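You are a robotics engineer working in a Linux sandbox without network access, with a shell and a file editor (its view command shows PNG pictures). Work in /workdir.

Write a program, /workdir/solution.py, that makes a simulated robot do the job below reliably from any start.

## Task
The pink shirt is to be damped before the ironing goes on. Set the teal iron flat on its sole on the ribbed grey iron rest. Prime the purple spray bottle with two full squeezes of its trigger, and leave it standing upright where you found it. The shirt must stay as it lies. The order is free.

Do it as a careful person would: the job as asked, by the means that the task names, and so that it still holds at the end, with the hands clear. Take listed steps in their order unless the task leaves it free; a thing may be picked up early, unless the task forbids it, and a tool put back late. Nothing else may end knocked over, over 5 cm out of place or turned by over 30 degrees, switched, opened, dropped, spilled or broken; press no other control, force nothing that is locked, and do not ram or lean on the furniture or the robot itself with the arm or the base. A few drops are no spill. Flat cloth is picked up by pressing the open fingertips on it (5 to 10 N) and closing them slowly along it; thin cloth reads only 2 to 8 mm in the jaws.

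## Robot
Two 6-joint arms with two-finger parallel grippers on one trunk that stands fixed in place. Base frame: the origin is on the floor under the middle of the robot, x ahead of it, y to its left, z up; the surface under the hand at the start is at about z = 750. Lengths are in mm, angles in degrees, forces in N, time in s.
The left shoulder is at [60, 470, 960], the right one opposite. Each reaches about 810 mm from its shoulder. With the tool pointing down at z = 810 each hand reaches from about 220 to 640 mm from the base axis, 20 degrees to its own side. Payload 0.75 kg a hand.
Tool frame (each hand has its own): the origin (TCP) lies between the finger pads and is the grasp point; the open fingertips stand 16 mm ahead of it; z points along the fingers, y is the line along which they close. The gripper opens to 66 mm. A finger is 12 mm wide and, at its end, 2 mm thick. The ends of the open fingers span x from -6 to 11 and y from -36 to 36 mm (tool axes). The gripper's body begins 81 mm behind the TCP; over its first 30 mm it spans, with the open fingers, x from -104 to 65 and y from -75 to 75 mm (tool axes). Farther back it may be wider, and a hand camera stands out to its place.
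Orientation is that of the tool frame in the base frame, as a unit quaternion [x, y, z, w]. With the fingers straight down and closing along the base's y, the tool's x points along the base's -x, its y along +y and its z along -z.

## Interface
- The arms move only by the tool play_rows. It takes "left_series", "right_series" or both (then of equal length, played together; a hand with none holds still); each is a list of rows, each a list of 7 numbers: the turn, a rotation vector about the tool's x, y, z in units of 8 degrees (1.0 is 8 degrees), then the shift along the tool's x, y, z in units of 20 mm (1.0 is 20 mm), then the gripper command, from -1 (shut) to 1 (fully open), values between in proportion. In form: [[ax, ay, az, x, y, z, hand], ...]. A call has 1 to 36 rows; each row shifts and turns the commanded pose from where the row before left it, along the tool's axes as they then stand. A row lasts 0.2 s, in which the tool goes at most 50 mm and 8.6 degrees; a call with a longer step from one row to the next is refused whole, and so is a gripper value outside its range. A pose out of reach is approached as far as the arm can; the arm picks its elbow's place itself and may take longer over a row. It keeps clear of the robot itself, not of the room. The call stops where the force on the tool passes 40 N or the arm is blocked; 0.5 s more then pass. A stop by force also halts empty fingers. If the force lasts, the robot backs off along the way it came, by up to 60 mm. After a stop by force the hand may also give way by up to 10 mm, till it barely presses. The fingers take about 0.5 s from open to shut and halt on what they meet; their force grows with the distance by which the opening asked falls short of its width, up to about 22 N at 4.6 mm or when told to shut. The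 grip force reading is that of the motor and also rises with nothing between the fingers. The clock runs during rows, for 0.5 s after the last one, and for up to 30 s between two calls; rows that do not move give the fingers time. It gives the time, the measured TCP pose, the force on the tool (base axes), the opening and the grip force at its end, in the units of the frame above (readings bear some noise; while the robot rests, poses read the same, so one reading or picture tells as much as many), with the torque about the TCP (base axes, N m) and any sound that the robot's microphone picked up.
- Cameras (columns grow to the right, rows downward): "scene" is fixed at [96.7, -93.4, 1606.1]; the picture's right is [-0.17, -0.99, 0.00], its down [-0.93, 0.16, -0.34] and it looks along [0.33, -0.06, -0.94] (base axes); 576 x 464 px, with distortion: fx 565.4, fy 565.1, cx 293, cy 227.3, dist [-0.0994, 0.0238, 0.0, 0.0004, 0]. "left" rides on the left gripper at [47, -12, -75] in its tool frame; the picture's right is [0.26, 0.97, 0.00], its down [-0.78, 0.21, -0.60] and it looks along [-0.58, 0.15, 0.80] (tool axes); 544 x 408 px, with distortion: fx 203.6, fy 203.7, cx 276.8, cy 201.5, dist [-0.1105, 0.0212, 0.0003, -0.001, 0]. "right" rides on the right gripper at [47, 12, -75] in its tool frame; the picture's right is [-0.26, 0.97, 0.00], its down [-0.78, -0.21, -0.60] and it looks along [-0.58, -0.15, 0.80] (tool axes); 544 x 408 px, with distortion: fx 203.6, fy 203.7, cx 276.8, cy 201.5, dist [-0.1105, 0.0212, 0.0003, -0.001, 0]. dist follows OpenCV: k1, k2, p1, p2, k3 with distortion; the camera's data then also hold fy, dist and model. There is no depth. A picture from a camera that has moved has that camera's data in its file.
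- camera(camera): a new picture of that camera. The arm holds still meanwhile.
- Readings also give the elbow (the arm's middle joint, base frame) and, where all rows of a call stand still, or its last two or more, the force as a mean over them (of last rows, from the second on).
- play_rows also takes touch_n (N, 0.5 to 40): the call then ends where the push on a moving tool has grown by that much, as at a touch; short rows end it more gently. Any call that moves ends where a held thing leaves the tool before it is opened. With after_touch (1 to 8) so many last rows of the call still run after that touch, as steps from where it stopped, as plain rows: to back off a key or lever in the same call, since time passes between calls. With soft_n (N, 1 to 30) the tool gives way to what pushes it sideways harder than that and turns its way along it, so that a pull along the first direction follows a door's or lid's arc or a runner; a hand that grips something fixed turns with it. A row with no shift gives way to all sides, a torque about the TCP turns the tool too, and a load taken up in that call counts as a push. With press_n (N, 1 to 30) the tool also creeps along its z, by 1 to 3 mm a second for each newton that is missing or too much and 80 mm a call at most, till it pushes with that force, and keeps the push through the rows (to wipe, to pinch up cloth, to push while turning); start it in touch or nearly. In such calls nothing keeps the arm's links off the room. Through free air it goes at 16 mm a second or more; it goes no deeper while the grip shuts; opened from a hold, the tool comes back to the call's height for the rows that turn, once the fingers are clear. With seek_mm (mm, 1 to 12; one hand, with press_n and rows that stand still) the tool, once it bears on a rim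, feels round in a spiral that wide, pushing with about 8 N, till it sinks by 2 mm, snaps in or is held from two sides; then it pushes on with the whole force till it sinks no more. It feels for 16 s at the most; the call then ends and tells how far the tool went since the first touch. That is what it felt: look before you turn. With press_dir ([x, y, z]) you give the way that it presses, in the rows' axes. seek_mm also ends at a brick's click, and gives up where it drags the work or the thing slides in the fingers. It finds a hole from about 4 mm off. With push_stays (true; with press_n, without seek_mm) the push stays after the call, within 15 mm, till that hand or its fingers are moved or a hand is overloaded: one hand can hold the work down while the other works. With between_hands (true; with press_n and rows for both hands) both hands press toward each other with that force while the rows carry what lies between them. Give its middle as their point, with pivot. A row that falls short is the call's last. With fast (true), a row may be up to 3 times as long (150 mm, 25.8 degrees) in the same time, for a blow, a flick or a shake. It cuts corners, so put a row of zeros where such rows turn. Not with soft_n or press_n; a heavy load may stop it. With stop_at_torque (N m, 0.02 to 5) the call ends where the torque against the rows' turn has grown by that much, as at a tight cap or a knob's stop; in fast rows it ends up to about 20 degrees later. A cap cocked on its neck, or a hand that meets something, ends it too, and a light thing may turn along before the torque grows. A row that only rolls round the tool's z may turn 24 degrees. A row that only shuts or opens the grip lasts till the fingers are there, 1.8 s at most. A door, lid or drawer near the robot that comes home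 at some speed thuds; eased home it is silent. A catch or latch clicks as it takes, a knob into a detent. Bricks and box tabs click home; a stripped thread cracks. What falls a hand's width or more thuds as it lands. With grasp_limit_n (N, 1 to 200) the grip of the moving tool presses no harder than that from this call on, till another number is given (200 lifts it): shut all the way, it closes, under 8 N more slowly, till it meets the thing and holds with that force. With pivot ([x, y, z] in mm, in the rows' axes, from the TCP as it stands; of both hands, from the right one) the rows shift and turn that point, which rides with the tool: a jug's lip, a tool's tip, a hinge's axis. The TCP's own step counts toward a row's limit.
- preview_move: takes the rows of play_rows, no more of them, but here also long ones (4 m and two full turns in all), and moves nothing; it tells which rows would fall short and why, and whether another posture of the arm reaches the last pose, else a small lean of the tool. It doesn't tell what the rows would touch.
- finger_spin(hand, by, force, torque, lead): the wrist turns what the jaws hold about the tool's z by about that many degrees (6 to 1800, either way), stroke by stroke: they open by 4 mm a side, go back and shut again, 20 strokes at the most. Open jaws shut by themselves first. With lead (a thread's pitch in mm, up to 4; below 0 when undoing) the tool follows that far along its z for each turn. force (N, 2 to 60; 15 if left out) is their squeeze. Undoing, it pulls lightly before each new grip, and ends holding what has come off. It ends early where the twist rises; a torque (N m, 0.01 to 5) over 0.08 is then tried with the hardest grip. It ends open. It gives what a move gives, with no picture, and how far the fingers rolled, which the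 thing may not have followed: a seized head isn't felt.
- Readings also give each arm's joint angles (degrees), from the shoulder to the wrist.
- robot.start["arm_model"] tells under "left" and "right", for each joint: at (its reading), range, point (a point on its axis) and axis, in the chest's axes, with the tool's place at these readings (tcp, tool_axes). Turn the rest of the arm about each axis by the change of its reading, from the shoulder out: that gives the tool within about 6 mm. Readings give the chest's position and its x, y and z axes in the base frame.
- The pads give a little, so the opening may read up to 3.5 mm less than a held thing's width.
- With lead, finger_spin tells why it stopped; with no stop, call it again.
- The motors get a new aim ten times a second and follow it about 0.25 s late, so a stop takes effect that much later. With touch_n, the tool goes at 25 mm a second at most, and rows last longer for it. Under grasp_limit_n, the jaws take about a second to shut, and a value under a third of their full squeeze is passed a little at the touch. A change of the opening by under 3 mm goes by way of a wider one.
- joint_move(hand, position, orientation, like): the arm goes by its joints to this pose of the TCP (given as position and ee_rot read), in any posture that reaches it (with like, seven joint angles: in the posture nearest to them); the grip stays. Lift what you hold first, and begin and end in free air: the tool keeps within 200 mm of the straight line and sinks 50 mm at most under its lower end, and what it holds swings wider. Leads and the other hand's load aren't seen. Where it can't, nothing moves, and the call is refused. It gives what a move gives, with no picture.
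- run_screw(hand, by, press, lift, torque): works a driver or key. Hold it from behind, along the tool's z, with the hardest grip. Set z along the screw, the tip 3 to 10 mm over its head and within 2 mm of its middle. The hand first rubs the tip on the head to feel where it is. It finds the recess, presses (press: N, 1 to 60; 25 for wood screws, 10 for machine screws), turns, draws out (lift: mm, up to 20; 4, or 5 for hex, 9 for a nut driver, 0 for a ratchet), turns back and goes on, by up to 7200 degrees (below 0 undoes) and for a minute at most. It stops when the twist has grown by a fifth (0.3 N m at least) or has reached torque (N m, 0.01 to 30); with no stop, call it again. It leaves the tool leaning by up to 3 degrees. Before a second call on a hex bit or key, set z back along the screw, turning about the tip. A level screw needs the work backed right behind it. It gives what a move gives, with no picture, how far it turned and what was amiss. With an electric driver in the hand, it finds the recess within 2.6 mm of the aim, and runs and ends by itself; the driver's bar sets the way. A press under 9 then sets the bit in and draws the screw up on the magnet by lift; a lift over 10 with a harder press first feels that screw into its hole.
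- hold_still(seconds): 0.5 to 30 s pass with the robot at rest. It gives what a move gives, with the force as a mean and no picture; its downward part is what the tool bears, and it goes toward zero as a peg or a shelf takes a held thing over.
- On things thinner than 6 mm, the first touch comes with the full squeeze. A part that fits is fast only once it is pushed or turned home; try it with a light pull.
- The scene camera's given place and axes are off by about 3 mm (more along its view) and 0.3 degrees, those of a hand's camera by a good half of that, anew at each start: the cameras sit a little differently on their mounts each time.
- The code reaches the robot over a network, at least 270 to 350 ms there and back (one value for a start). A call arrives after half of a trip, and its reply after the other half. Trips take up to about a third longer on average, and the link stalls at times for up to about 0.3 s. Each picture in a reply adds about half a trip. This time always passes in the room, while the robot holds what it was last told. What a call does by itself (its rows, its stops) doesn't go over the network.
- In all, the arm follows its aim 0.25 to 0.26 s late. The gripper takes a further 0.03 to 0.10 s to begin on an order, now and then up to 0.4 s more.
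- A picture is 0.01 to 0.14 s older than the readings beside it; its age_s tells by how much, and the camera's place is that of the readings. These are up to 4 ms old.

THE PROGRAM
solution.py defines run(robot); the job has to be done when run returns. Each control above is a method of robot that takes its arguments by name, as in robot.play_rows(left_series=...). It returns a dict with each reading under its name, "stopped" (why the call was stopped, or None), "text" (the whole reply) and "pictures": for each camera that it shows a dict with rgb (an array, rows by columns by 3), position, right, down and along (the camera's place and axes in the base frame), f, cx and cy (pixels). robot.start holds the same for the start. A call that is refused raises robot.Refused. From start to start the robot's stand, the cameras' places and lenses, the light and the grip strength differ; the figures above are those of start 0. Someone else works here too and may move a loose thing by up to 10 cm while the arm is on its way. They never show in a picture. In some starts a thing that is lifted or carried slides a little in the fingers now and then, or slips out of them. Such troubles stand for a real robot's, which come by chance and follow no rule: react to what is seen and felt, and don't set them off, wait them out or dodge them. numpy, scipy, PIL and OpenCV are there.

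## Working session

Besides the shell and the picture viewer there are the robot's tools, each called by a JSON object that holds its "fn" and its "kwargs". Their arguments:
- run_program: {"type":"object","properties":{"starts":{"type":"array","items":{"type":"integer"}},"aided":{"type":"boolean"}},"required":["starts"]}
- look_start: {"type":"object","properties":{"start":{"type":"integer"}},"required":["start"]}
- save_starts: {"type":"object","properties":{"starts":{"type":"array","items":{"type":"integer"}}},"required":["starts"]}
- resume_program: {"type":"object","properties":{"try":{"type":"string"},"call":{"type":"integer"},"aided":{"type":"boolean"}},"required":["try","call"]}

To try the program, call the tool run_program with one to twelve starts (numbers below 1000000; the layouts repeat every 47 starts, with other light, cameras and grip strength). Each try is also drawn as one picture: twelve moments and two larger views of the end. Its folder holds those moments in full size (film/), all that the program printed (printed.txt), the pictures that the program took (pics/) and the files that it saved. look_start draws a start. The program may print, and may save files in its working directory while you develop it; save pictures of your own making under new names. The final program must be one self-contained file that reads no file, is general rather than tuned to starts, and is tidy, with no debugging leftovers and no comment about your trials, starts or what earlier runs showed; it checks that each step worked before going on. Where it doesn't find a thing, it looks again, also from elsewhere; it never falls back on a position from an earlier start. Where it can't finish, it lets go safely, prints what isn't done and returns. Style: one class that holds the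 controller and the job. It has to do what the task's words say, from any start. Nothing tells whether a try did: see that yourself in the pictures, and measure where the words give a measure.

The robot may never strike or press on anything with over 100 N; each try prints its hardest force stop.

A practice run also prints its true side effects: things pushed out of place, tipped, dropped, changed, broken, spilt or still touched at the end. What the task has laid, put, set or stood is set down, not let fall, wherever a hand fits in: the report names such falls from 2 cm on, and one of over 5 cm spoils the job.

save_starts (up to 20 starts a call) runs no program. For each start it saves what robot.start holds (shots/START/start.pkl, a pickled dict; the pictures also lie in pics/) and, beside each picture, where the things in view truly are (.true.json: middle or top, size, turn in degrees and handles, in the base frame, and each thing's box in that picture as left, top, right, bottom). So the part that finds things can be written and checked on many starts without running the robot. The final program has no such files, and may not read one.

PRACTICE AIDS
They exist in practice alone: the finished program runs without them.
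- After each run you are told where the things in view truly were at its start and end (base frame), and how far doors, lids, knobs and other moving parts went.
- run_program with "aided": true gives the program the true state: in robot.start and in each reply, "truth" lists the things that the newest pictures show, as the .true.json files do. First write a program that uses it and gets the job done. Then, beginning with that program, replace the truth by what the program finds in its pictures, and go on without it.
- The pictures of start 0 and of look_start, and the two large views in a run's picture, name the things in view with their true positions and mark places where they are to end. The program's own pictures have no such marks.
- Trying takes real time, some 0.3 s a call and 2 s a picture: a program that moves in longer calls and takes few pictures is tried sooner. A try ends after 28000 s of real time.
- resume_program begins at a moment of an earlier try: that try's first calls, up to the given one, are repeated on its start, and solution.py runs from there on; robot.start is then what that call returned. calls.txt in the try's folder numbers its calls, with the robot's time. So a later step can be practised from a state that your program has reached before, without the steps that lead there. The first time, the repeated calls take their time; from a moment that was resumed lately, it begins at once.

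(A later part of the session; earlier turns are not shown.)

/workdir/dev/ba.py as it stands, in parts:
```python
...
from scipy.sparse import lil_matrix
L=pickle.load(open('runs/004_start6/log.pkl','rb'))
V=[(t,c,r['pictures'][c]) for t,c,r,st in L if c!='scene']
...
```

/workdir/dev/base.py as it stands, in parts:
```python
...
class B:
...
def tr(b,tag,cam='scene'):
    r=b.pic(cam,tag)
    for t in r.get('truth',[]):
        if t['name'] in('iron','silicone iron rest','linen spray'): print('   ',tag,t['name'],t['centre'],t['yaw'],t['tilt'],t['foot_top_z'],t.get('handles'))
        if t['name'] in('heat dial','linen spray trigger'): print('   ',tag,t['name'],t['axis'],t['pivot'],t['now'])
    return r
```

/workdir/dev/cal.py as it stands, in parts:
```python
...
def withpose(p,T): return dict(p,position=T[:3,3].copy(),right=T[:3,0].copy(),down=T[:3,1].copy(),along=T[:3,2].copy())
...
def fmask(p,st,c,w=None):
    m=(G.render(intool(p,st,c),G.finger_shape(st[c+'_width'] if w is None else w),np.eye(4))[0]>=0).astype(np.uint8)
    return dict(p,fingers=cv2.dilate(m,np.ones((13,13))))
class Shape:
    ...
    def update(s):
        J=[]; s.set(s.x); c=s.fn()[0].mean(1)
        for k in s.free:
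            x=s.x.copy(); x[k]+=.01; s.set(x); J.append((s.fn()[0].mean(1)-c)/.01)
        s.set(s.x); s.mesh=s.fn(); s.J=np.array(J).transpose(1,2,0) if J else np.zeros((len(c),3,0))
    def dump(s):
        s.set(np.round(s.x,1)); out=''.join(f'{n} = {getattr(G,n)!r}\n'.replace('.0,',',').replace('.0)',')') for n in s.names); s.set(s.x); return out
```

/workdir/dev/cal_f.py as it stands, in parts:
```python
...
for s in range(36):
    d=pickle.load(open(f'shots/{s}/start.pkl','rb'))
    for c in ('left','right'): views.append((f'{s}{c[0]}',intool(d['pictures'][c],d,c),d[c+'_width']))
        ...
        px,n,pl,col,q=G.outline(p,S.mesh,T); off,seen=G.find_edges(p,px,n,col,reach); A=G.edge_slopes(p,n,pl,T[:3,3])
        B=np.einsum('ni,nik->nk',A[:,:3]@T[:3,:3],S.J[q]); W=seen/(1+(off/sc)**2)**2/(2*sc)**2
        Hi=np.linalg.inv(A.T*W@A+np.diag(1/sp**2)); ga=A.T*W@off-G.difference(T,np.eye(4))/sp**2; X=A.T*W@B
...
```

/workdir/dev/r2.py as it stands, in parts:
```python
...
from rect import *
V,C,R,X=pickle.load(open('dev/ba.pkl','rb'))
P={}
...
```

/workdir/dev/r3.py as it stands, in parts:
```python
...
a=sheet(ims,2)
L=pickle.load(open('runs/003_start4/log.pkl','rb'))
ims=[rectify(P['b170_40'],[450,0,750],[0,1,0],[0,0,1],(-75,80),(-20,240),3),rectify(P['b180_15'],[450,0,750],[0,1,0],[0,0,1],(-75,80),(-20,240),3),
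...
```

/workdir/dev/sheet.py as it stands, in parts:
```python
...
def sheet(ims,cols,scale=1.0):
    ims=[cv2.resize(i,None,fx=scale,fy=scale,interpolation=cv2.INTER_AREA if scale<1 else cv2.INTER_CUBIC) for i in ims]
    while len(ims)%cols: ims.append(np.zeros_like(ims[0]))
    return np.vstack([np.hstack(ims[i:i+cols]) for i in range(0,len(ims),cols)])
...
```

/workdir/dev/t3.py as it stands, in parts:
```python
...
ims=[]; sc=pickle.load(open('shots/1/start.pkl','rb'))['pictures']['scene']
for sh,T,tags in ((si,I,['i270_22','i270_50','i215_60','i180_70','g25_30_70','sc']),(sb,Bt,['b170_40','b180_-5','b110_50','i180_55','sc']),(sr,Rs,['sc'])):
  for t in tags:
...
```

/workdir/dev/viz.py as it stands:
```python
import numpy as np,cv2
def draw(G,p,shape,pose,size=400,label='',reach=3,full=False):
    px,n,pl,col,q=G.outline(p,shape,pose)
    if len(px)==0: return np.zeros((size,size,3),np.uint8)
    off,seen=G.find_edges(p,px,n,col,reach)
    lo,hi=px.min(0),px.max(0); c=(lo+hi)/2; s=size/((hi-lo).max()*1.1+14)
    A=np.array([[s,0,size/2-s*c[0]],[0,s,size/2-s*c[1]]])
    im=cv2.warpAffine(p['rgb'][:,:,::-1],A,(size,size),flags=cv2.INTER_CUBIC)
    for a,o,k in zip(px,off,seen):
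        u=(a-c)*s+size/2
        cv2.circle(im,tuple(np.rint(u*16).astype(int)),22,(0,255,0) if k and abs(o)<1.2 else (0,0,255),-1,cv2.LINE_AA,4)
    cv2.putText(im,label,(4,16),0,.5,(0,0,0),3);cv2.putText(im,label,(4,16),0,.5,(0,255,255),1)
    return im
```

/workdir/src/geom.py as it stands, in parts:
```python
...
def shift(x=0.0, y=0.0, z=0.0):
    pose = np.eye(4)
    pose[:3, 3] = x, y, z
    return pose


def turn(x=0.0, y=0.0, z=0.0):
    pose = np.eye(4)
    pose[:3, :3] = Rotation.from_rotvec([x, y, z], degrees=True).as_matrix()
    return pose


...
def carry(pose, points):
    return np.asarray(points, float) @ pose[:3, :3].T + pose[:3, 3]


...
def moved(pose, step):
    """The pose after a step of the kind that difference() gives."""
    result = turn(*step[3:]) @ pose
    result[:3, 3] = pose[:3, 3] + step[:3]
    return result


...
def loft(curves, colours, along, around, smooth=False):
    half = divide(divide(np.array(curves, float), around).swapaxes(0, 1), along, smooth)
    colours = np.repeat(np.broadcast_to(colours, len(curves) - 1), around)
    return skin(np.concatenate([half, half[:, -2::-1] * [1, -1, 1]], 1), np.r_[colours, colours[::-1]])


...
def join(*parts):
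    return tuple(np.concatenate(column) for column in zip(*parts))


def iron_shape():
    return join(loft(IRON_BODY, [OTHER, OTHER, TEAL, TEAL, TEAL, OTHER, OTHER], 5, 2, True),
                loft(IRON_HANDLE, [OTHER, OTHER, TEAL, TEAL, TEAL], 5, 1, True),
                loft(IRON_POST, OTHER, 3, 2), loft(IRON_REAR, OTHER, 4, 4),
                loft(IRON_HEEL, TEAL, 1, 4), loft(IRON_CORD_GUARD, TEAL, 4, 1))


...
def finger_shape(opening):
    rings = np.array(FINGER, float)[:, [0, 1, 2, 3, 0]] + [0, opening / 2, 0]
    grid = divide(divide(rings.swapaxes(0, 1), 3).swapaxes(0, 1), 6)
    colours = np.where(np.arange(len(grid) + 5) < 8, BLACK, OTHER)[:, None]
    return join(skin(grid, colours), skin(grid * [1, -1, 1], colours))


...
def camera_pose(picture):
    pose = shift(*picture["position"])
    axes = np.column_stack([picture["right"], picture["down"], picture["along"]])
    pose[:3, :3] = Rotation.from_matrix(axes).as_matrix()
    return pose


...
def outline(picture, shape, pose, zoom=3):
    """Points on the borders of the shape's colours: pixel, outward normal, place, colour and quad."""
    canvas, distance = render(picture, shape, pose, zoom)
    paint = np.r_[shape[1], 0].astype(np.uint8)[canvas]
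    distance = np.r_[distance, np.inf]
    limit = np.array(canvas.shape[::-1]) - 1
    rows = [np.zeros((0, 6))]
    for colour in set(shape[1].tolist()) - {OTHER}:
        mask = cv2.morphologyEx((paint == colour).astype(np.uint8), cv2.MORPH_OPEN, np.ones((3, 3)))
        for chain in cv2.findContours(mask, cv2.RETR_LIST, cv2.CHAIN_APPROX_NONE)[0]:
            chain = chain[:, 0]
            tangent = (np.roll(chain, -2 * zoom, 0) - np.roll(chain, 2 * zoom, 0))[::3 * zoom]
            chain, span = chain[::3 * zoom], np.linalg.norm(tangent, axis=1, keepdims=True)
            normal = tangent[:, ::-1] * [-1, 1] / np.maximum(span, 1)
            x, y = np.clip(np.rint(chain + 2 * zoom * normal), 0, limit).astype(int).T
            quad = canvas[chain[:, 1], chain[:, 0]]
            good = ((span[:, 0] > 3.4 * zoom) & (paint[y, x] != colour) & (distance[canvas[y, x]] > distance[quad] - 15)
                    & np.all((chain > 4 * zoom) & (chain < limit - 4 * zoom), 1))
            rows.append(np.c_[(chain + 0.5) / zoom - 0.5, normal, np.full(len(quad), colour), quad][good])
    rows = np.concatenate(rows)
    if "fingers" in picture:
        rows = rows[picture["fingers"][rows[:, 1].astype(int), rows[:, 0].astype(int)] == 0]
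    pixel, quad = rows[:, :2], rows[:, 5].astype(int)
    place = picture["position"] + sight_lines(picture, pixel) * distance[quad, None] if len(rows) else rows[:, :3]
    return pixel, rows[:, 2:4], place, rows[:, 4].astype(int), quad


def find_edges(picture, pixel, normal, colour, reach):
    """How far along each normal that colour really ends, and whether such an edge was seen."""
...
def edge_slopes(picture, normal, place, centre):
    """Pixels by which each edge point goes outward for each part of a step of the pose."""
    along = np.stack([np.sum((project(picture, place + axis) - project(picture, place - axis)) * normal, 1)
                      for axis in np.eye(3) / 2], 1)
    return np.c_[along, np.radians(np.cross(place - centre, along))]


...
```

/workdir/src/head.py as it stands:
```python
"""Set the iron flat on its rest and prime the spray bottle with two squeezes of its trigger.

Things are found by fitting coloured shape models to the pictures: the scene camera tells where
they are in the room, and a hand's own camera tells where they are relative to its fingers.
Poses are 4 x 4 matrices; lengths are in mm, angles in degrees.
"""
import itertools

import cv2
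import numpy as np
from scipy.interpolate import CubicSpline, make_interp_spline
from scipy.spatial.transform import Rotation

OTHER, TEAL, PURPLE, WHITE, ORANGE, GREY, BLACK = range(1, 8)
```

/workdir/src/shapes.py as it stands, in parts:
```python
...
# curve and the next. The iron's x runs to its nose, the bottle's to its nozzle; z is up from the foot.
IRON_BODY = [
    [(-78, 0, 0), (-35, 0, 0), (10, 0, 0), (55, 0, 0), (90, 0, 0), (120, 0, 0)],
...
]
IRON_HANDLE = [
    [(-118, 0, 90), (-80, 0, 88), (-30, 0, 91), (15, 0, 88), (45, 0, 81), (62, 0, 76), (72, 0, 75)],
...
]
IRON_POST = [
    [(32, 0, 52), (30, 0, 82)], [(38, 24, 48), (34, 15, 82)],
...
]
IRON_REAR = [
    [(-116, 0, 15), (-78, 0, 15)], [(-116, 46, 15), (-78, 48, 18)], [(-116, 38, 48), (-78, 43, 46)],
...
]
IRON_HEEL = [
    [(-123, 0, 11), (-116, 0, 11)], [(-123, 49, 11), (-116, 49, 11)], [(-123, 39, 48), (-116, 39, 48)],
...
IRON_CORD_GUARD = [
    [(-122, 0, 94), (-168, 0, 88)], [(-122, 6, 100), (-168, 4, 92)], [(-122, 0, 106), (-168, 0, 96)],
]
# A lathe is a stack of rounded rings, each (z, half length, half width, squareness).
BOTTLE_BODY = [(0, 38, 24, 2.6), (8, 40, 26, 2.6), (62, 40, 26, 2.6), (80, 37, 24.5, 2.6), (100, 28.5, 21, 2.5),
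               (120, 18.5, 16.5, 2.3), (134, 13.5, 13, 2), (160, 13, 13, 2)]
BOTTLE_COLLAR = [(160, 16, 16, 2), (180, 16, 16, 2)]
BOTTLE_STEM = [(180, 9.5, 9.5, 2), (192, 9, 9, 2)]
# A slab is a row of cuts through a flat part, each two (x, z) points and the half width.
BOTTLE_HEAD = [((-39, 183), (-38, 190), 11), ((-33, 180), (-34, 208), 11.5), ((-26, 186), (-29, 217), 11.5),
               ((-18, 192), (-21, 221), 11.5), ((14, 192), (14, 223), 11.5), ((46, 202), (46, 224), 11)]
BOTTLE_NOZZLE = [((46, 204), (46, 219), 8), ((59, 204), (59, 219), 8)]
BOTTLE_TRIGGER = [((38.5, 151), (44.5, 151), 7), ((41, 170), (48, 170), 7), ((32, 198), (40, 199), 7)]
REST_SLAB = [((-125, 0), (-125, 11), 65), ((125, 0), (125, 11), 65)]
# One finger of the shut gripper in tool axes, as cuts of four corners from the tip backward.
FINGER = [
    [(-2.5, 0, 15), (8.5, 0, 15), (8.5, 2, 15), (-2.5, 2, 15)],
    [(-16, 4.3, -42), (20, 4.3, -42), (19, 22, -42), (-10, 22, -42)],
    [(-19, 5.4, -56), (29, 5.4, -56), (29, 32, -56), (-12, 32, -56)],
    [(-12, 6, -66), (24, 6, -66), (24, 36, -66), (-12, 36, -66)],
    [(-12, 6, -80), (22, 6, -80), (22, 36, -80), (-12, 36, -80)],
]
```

View /workdir/view/r.png

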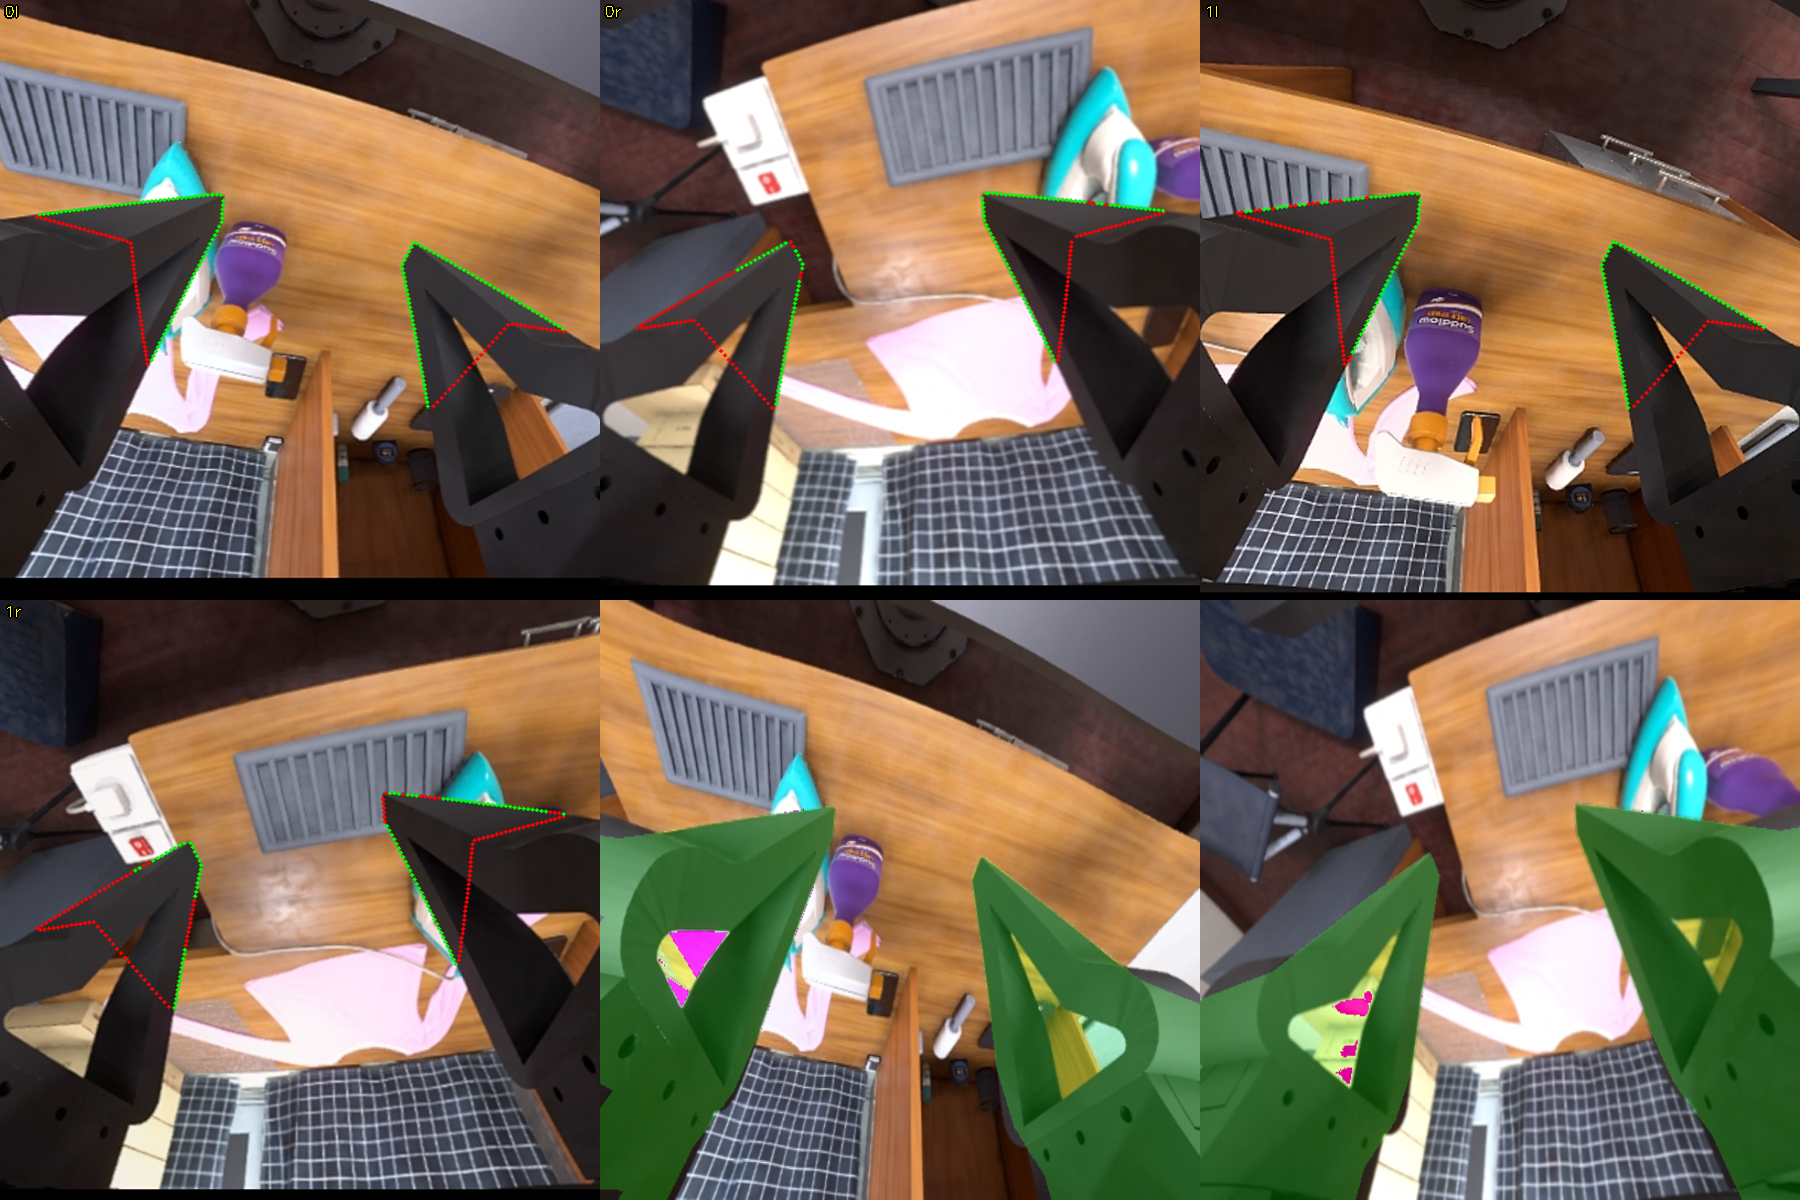

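```bash
cd /workdir; python3 - <<'E'
s=open('src/head.py').read()
s=s.replace("OTHER, TEAL, PURPLE, WHITE, ORANGE, GREY, BLACK = range(1, 8)","OTHER, VAGUE, TEAL, PURPLE, WHITE, ORANGE, GREY, BLACK = range(1, 9)")
open('src/head.py','w').write(s)
s=open('src/geom.py').read()
s=s.replace("- {OTHER}:","- {OTHER, VAGUE}:").replace("< 8, BLACK, OTHER)","< 8, BLACK, VAGUE)").replace("loft(IRON_CORD_GUARD, TEAL","loft(IRON_CORD_GUARD, VAGUE")
s=s.replace("""            good = ((span[:, 0] > 3.4 * zoom) & (paint[y, x] != colour) & (distance[canvas[y, x]] > distance[quad] - 15)
                    & np.all((chain > 4 * zoom) & (chain < limit - 4 * zoom), 1))""","""            good = ((span[:, 0] > 3.4 * zoom) & ~np.isin(paint[y, x], (colour, VAGUE))
                    & np.all((chain > 4 * zoom) & (chain < limit - 4 * zoom), 1))
            quad = np.where(distance[canvas[y, x]] < distance[quad] - 8, canvas[y, x], quad)""")
open('src/geom.py','w').write(s)
s=open('src/shapes.py').read()
s=s.replace("[(-2.5, 0, 15), (8.5, 0, 15), (8.5, 2, 15), (-2.5, 2, 15)]","[(-1.4, 0, 15.6), (8.6, 0, 15.6), (8.4, 2.3, 15.6), (-1.4, 2, 15.6)]").replace("[(-16, 4.3, -42), (20, 4.3, -42), (19, 22, -42), (-10, 22, -42)]","[(-21.6, 5.4, -42), (19.1, 5.1, -42), (20.5, 25, -42), (-10, 22, -42)]").replace("[(-19, 5.4, -56), (29, 5.4, -56)","[(-26, 6.5, -56), (29, 6.5, -56)").replace("[(-12, 6, -66), (24, 6, -66)","[(-20, 7, -66), (24, 7, -66)").replace("[(-12, 6, -80), (22, 6, -80)","[(-14, 7, -80), (22, 7, -80)")
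open('src/shapes.py','w').write(s)
E
cat src/head.py src/shapes.py src/geom.py > dev/G.py
cat > dev/cal_o.py <<'E'
from cal import *
import json
I0=G.turn(z=178.5)@G.turn(y=-6.3); I0[:3,3]=np.array([460,-107,817])-59*I0[:3,2]
OBJ=[I0,G.shift(450,0,750)@G.turn(z=90),G.shift(360,-230,750)@G.turn(z=90)]
def layout(s):
    t=[t for t in json.load(open(f'shots/{s}/pics/000_scene.true.json'))['things'] if t['name']=='silicone iron rest'][0]
    return np.array(t['centre'])-[360,-230,755]
def sh(p,d): return dict(p,position=p['position']-d)
views=[]  # tag, pic, sigma, group, objects
V,C,R,X=pickle.load(open('dev/ba.pkl','rb')); L=[e for e in pickle.load(open('runs/004_start6/log.pkl','rb')) if e[1]!='scene']
for (t,c,p),a,b,e in zip(V,C,R,L):
    p=fmask(p,e[3],c); p=dict(p,position=a,right=b[:,0],down=b[:,1],along=b[:,2]); views.append([t,p,np.array([1.5,1.5,1.5,.3,.3,.3]),1,(0,1,2)])
for s in range(36):
    d=pickle.load(open(f'shots/{s}/start.pkl','rb')); views.append([f's{s}',sh(d['pictures']['scene'],layout(s)),np.array([3,3,4,.3,.3,.3]),0,(0,1,2)])
    views.append([f'l{s}',sh(fmask(d['pictures']['left'],d,'left'),layout(s)),np.array([8,8,8,3,3,3.]),0,(0,1,2)])
for t,c,r,st in pickle.load(open('runs/003_start4/log.pkl','rb'))[2:10]:
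    views.append(['n'+t,sh(fmask(r['pictures'][c],st,c),layout(4)),np.array([8,8,8,3,3,3.]),0,(0,1)])
for t,c,r,st in pickle.load(open('runs/005_start6/log.pkl','rb'))[:2]:
    views.append(['n'+t,fmask(r['pictures'][c],st,c),np.array([8,8,8,3,3,3.]),0,(0,1,2)])
for t,c,r,st in pickle.load(open('runs/004_start6/log.pkl','rb'))[:1]: views.append([t,r['pictures'][c],np.array([3,3,4,.3,.3,.3]),0,(0,1,2)])
sb=np.ones((8,6,3))*[1,2,2]; sb[:2]=0; sb[:,-1,0]=3; sb[:2,-1,0]=0; sb[7]=0
sbot=np.ones((8,4))*[0,2,2,.4]; sbot[-1,3]=0
S=[Shape(G.iron_shape,{'IRON_BODY':sb,'IRON_HANDLE':[1.5,2,2],'IRON_POST':[2,2,2],'IRON_REAR':[2,2,2],'IRON_HEEL':[2,2,2]}),
   Shape(G.bottle_shape,{'BOTTLE_BODY':sbot,'BOTTLE_COLLAR':[2,1,1,0],'BOTTLE_STEM':[0,1,1,0],'BOTTLE_HEAD':[2,2,2,2,1],'BOTTLE_NOZZLE':[1,1,1,1,1],'BOTTLE_TRIGGER':[1.5,1,1.5,1,1]}),
   Shape(G.rest_shape,{'REST_SLAB':0})]
S[1].free=S[1].free; o=np.cumsum([0]+[len(s.free) for s in S]); N=o[-1]+7
cam0=[G.camera_pose(v[1]) for v in views]; dl=[np.zeros(6) for v in views]; gl=np.zeros(7); ctr=np.array([450,-80,830.])
def cam(i):
    T=cam0[i].copy()
    if views[i][3]:
        Rg=G.turn(*gl[3:6])[:3,:3]; T[:3,3]=ctr+(1+gl[6]/100)*Rg@(T[:3,3]-ctr)+gl[:3]; T[:3,:3]=Rg@T[:3,:3]
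    return G.moved(T,dl[i])
for it in range(26):
    for s in S: s.update()
    whole=G.join(*[(G.carry(T,s.mesh[0]),s.mesh[1]) for s,T in zip(S,OBJ)]); qo=np.cumsum([0]+[len(s.mesh[0]) for s in S])
    H=np.zeros((N,N)); g=np.zeros(N)
    for k,s in enumerate(S):
        j=np.arange(o[k],o[k+1]); H[j,j]+=1/s.sig[s.free]**2; g[j]-=(s.x-s.x0)[s.free]/s.sig[s.free]**2
    gs=np.array([10,10,10,3,3,3,1.]); H[-7:,-7:]+=np.diag(1/gs**2); g[-7:]-=gl/gs**2
    reach=max(2.5,16*.82**it); sc=max(.6,reach/5); keep=[]; Q=[]
    for i,(t,p,sig,grp,objs) in enumerate(views):
        T=cam(i); p=withpose(p,T); px,n,pl,col,q=G.outline(p,whole,np.eye(4),3 if reach<5 else 2)
        off,seen=G.find_edges(p,px,n,col,reach); A=-G.edge_slopes(p,n,pl,T[:3,3]); B=np.zeros((len(q),N))
        for k,s in enumerate(S):
            m=(q>=qo[k])&(q<qo[k+1]); B[m,o[k]:o[k+1]]=np.einsum('ni,nik->nk',-A[m,:3]@OBJ[k][:3,:3],s.J[q[m]-qo[k]])*(it>7)
        if grp: B[:,-7:-1]=-G.edge_slopes(p,n,pl,ctr); B[:,-1]=A[:,:3]@(T[:3,3]-ctr)/100
        ok=np.mean((seen&(abs(off)<1.2))[col!=G.ORANGE]); Q.append(ok)
        W=seen/(1+(off/sc)**2)**2/(2*sc)**2*(1 if ok>.3 or it<=7 else .01)
        Hi=np.linalg.inv(A.T*W@A+np.diag(1/sig**2)); ga=A.T*W@off-dl[i]/sig**2; X=A.T*W@B
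        H+=B.T*W@B-X.T@Hi@X; g+=B.T*W@off-X.T@Hi@ga; keep.append((Hi,ga,X))
    dx=np.linalg.solve(H+np.diag(np.diag(H))*.002+.3*np.eye(N),g)
    for k,s in enumerate(S): s.x[s.free]+=dx[o[k]:o[k+1]]
    gl+=dx[-7:]; dl=[d+Hi@(ga-X@dx) for d,(Hi,ga,X) in zip(dl,keep)]
    if it%5==0: print(it,np.mean(Q).round(3),gl,flush=True)
print([(v[0],round(float(q),2)) for v,q in zip(views,Q) if q<.45])
out=S[0].dump()+S[1].dump(); open('dev/fitted.txt','w').write(out); print(out)
D=np.array([d for v,d in zip(views,dl) if v[0][0]=='s']); print('scene',D.mean(0),D.std(0))
D=np.array([d for v,d in zip(views,dl) if v[0][0]=='l']); print('left',D.mean(0),D.std(0))
P={v[0]:withpose(v[1],cam(i)) for i,v in enumerate(views)}; pickle.dump((P,OBJ),open('dev/calviews.pkl','wb'))
ims=[draw(G,P[t],S[k].mesh,OBJ[k],440,t) for k,t in ((0,'i270_22'),(0,'i215_60'),(0,'i180_70'),(0,'g25_30_70'),(0,'s1'),(0,'nat'),(1,'b170_40'),(1,'b110_50'),(1,'i180_55'),(1,'s1'),(1,'nb60_7_920'),(1,'l1'))]
cv2.imwrite('view/r.png',sheet(ims,4))
E
time python3 dev/cal_o.py
```

```text
0 0.261 [ 0.7  0.3  0.1  0.   0.3  0.1 -0.3]
5 0.549 [ 1.3  0.6 -0.3  0.1  0.4 -0.  -0.5]
10 0.661 [ 1.4  0.6  0.2 -0.1  0.2 -0.2 -0.7]
15 0.685 [ 1.3  0.5  0.4 -0.1  0.1 -0.3 -0.7]
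20 0.69 [ 1.3  0.5  0.5 -0.1  0.  -0.3 -0.7]
25 0.697 [ 1.3  0.4  0.7 -0.1  0.  -0.3 -0.7]
[('l5', 0.11), ('l12', 0.08), ('l26', 0.08), ('l31', 0.42), ('l32', 0.21), ('l34', 0.13), ('nb60_7_920', 0.12), ('nb60_7_890', 0.07), ('nb60_7_950', 0.05), ('nb60_40_920', 0.05), ('nb100_7_880', 0.09)]
IRON_BODY = [[(-78, 0, 0), (-35, 0, 0), (10, 0, 0), (55, 0, 0), (90, 0, 0), (120, 0, 0)], [(-78, 47, 0), (-35, 51, 0), (10, 49, 0), (55, 37, 0), (90, 20, 0), (120, 0, 0)], [(-77.9, 49.1, 5.9), (-35, 52.8, 7), (10, 49.3, 5.4), (54.7, 37.2, 4.3), (91.9, 20.1, 5.1), (121.5, 0, 6.5)], [(-78.1, 50.7, 12), (-35.3, 52.8, 15.1), (10.7, 51.2, 15.8), (54.6, 40.1, 17.2), (90.7, 23.5, 17), (123.2, 0, 18.2)], [(-78.3, 50.2, 16), (-35, 53.4, 18.7), (10.2, 48.5, 26.7), (52.9, 35.3, 28.8), (85.4, 19.8, 30.8), (113, 0, 32.3)], [(-78, 47.4, 20.4), (-34.7, 47.5, 26.7), (9.4, 39.3, 31.8), (47.8, 26.1, 35), (71.7, 14.2, 36.6), (92.3, 0, 36.4)], [(-78, 44.3, 45.1), (-35.1, 40.3, 46.3), (9.7, 29.5, 45.6), (44.8, 25.8, 47.7), (68.9, 21.3, 48.8), (85.2, 0, 48.1)], [(-78, 0, 54), (-35, 0, 54), (10, 0, 54), (45, 0, 54), (68, 0, 54), (84, 0, 54)]]
IRON_HANDLE = [[(-118, 0, 90), (-80, 0, 88), (-30, 0, 91), (15, 0, 88), (45, 0, 81), (62, 0, 76), (72, 0, 75)], [(-118, 12, 90), (-80, 11.9, 90.9), (-30, 11.9, 93.7), (15, 13.1, 91.1), (45, 14, 83), (62, 10, 77), (72, 0, 76)], [(-118, 19.6, 92.8), (-80.1, 17.1, 101.2), (-29.9, 15.1, 104.2), (14.8, 16.9, 101.8), (46, 17.9, 93.7), (64.1, 12.4, 82.2), (71, 0, 78.7)], [(-118, 18.1, 98.4), (-80.3, 14.6, 109.5), (-29.9, 13.9, 110.7), (15, 16.1, 108), (45.6, 16.4, 101.1), (63.7, 13.3, 86.9), (69.9, 0, 81.6)], [(-118.2, 9.5, 104.2), (-80.5, 9.1, 112.8), (-29.7, 10.3, 114.1), (14.9, 11.5, 112.4), (45.2, 10.4, 106), (63.4, 9, 92.6), (70.5, 0, 83.6)], [(-118.2, 0, 104.7), (-80.3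, 0, 114.5), (-29.8, 0, 116.9), (14.6, 0, 115), (45.6, 0, 107.6), (62.7, 0, 95), (69.6, 0, 85.7)]]
IRON_POST = [[(32, 0, 52), (30, 0, 82)], [(38, 24, 48), (34, 15, 82)], [(66.2, 13.9, 48.1), (60.1, 12, 77)], [(86.7, 0, 48.3), (73.2, 0, 75.1)]]
IRON_REAR = [[(-116, 0, 15), (-78, 0, 15)], [(-116.1, 46.2, 15), (-78.1, 48.1, 18)], [(-115.6, 39, 48), (-78.2, 43.7, 46.1)], [(-114.5, 18.7, 92.8), (-78.1, 15.3, 92.1)], [(-114, 0, 92), (-78, 0, 92)]]
IRON_HEEL = [[(-122.5, 0, 11.2), (-115.8, 0, 11)], [(-124.1, 50.2, 12.6), (-115.4, 49.4, 12)], [(-123.2, 41.1, 48.7), (-113.4, 39.9, 47.9)], [(-123.9, 19.1, 98.3), (-115.6, 20.4, 99.3)], [(-123.5, 0, 96.6), (-116.4, 0, 96.6)]]
BOTTLE_BODY = [(0, 39.5, 25.4, 2.6), (8, 39.7, 27.4, 2.8), (62, 41.2, 25.8, 2.9), (80, 40, 25.2, 2.8), (100, 30.8, 19, 2.8), (120, 20.7, 17.8, 2.4), (134, 13.7, 13.6, 2.5), (160, 11.4, 12.9, 2)]
BOTTLE_COLLAR = [(160.7, 16.5, 16.4, 2), (179.2, 15.3, 14.6, 2)]
BOTTLE_STEM = [(180, 9.5, 9.1, 2), (192, 9.1, 7, 2)]
BOTTLE_HEAD = [((-39.5, 181.7), (-38, 188.1), 11.1), ((-32.1, 180.3), (-31.9, 208), 11.4), ((-25.2, 184.3), (-28.2, 215.7), 11.2), ((-15.3, 190.8), (-19.8, 219.3), 11.3), ((14.2, 192.5), (13.6, 221.1), 11.3), ((45.6, 201.9), (44.8, 222.1), 11.3)]
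BOTTLE_NOZZLE = [((44.3, 204.3), (43.9, 218.6), 7.6), ((59.1, 204.1), (58.8, 219.1), 8)]
BOTTLE_TRIGGER = [((39.2, 151.1), (44, 151.3), 6.4), ((40.9, 170.5), (48.8, 170.7), 6.4), ((32.7, 198.8), (40.9, 199.8), 6.4)]

scene [-0.7  0.5  2.7 -0.1  0.   0. ] [1.6 1.3 2.7 0.1 0.2 0.2]
left [-1.5  2.5 -1.  -0.1 -0.5 -0.2] [2.5 3.2 2.8 1.4 1.4 1.8]
real	1m6.853s
user	1m57.258s
sys	0m0.315s
```

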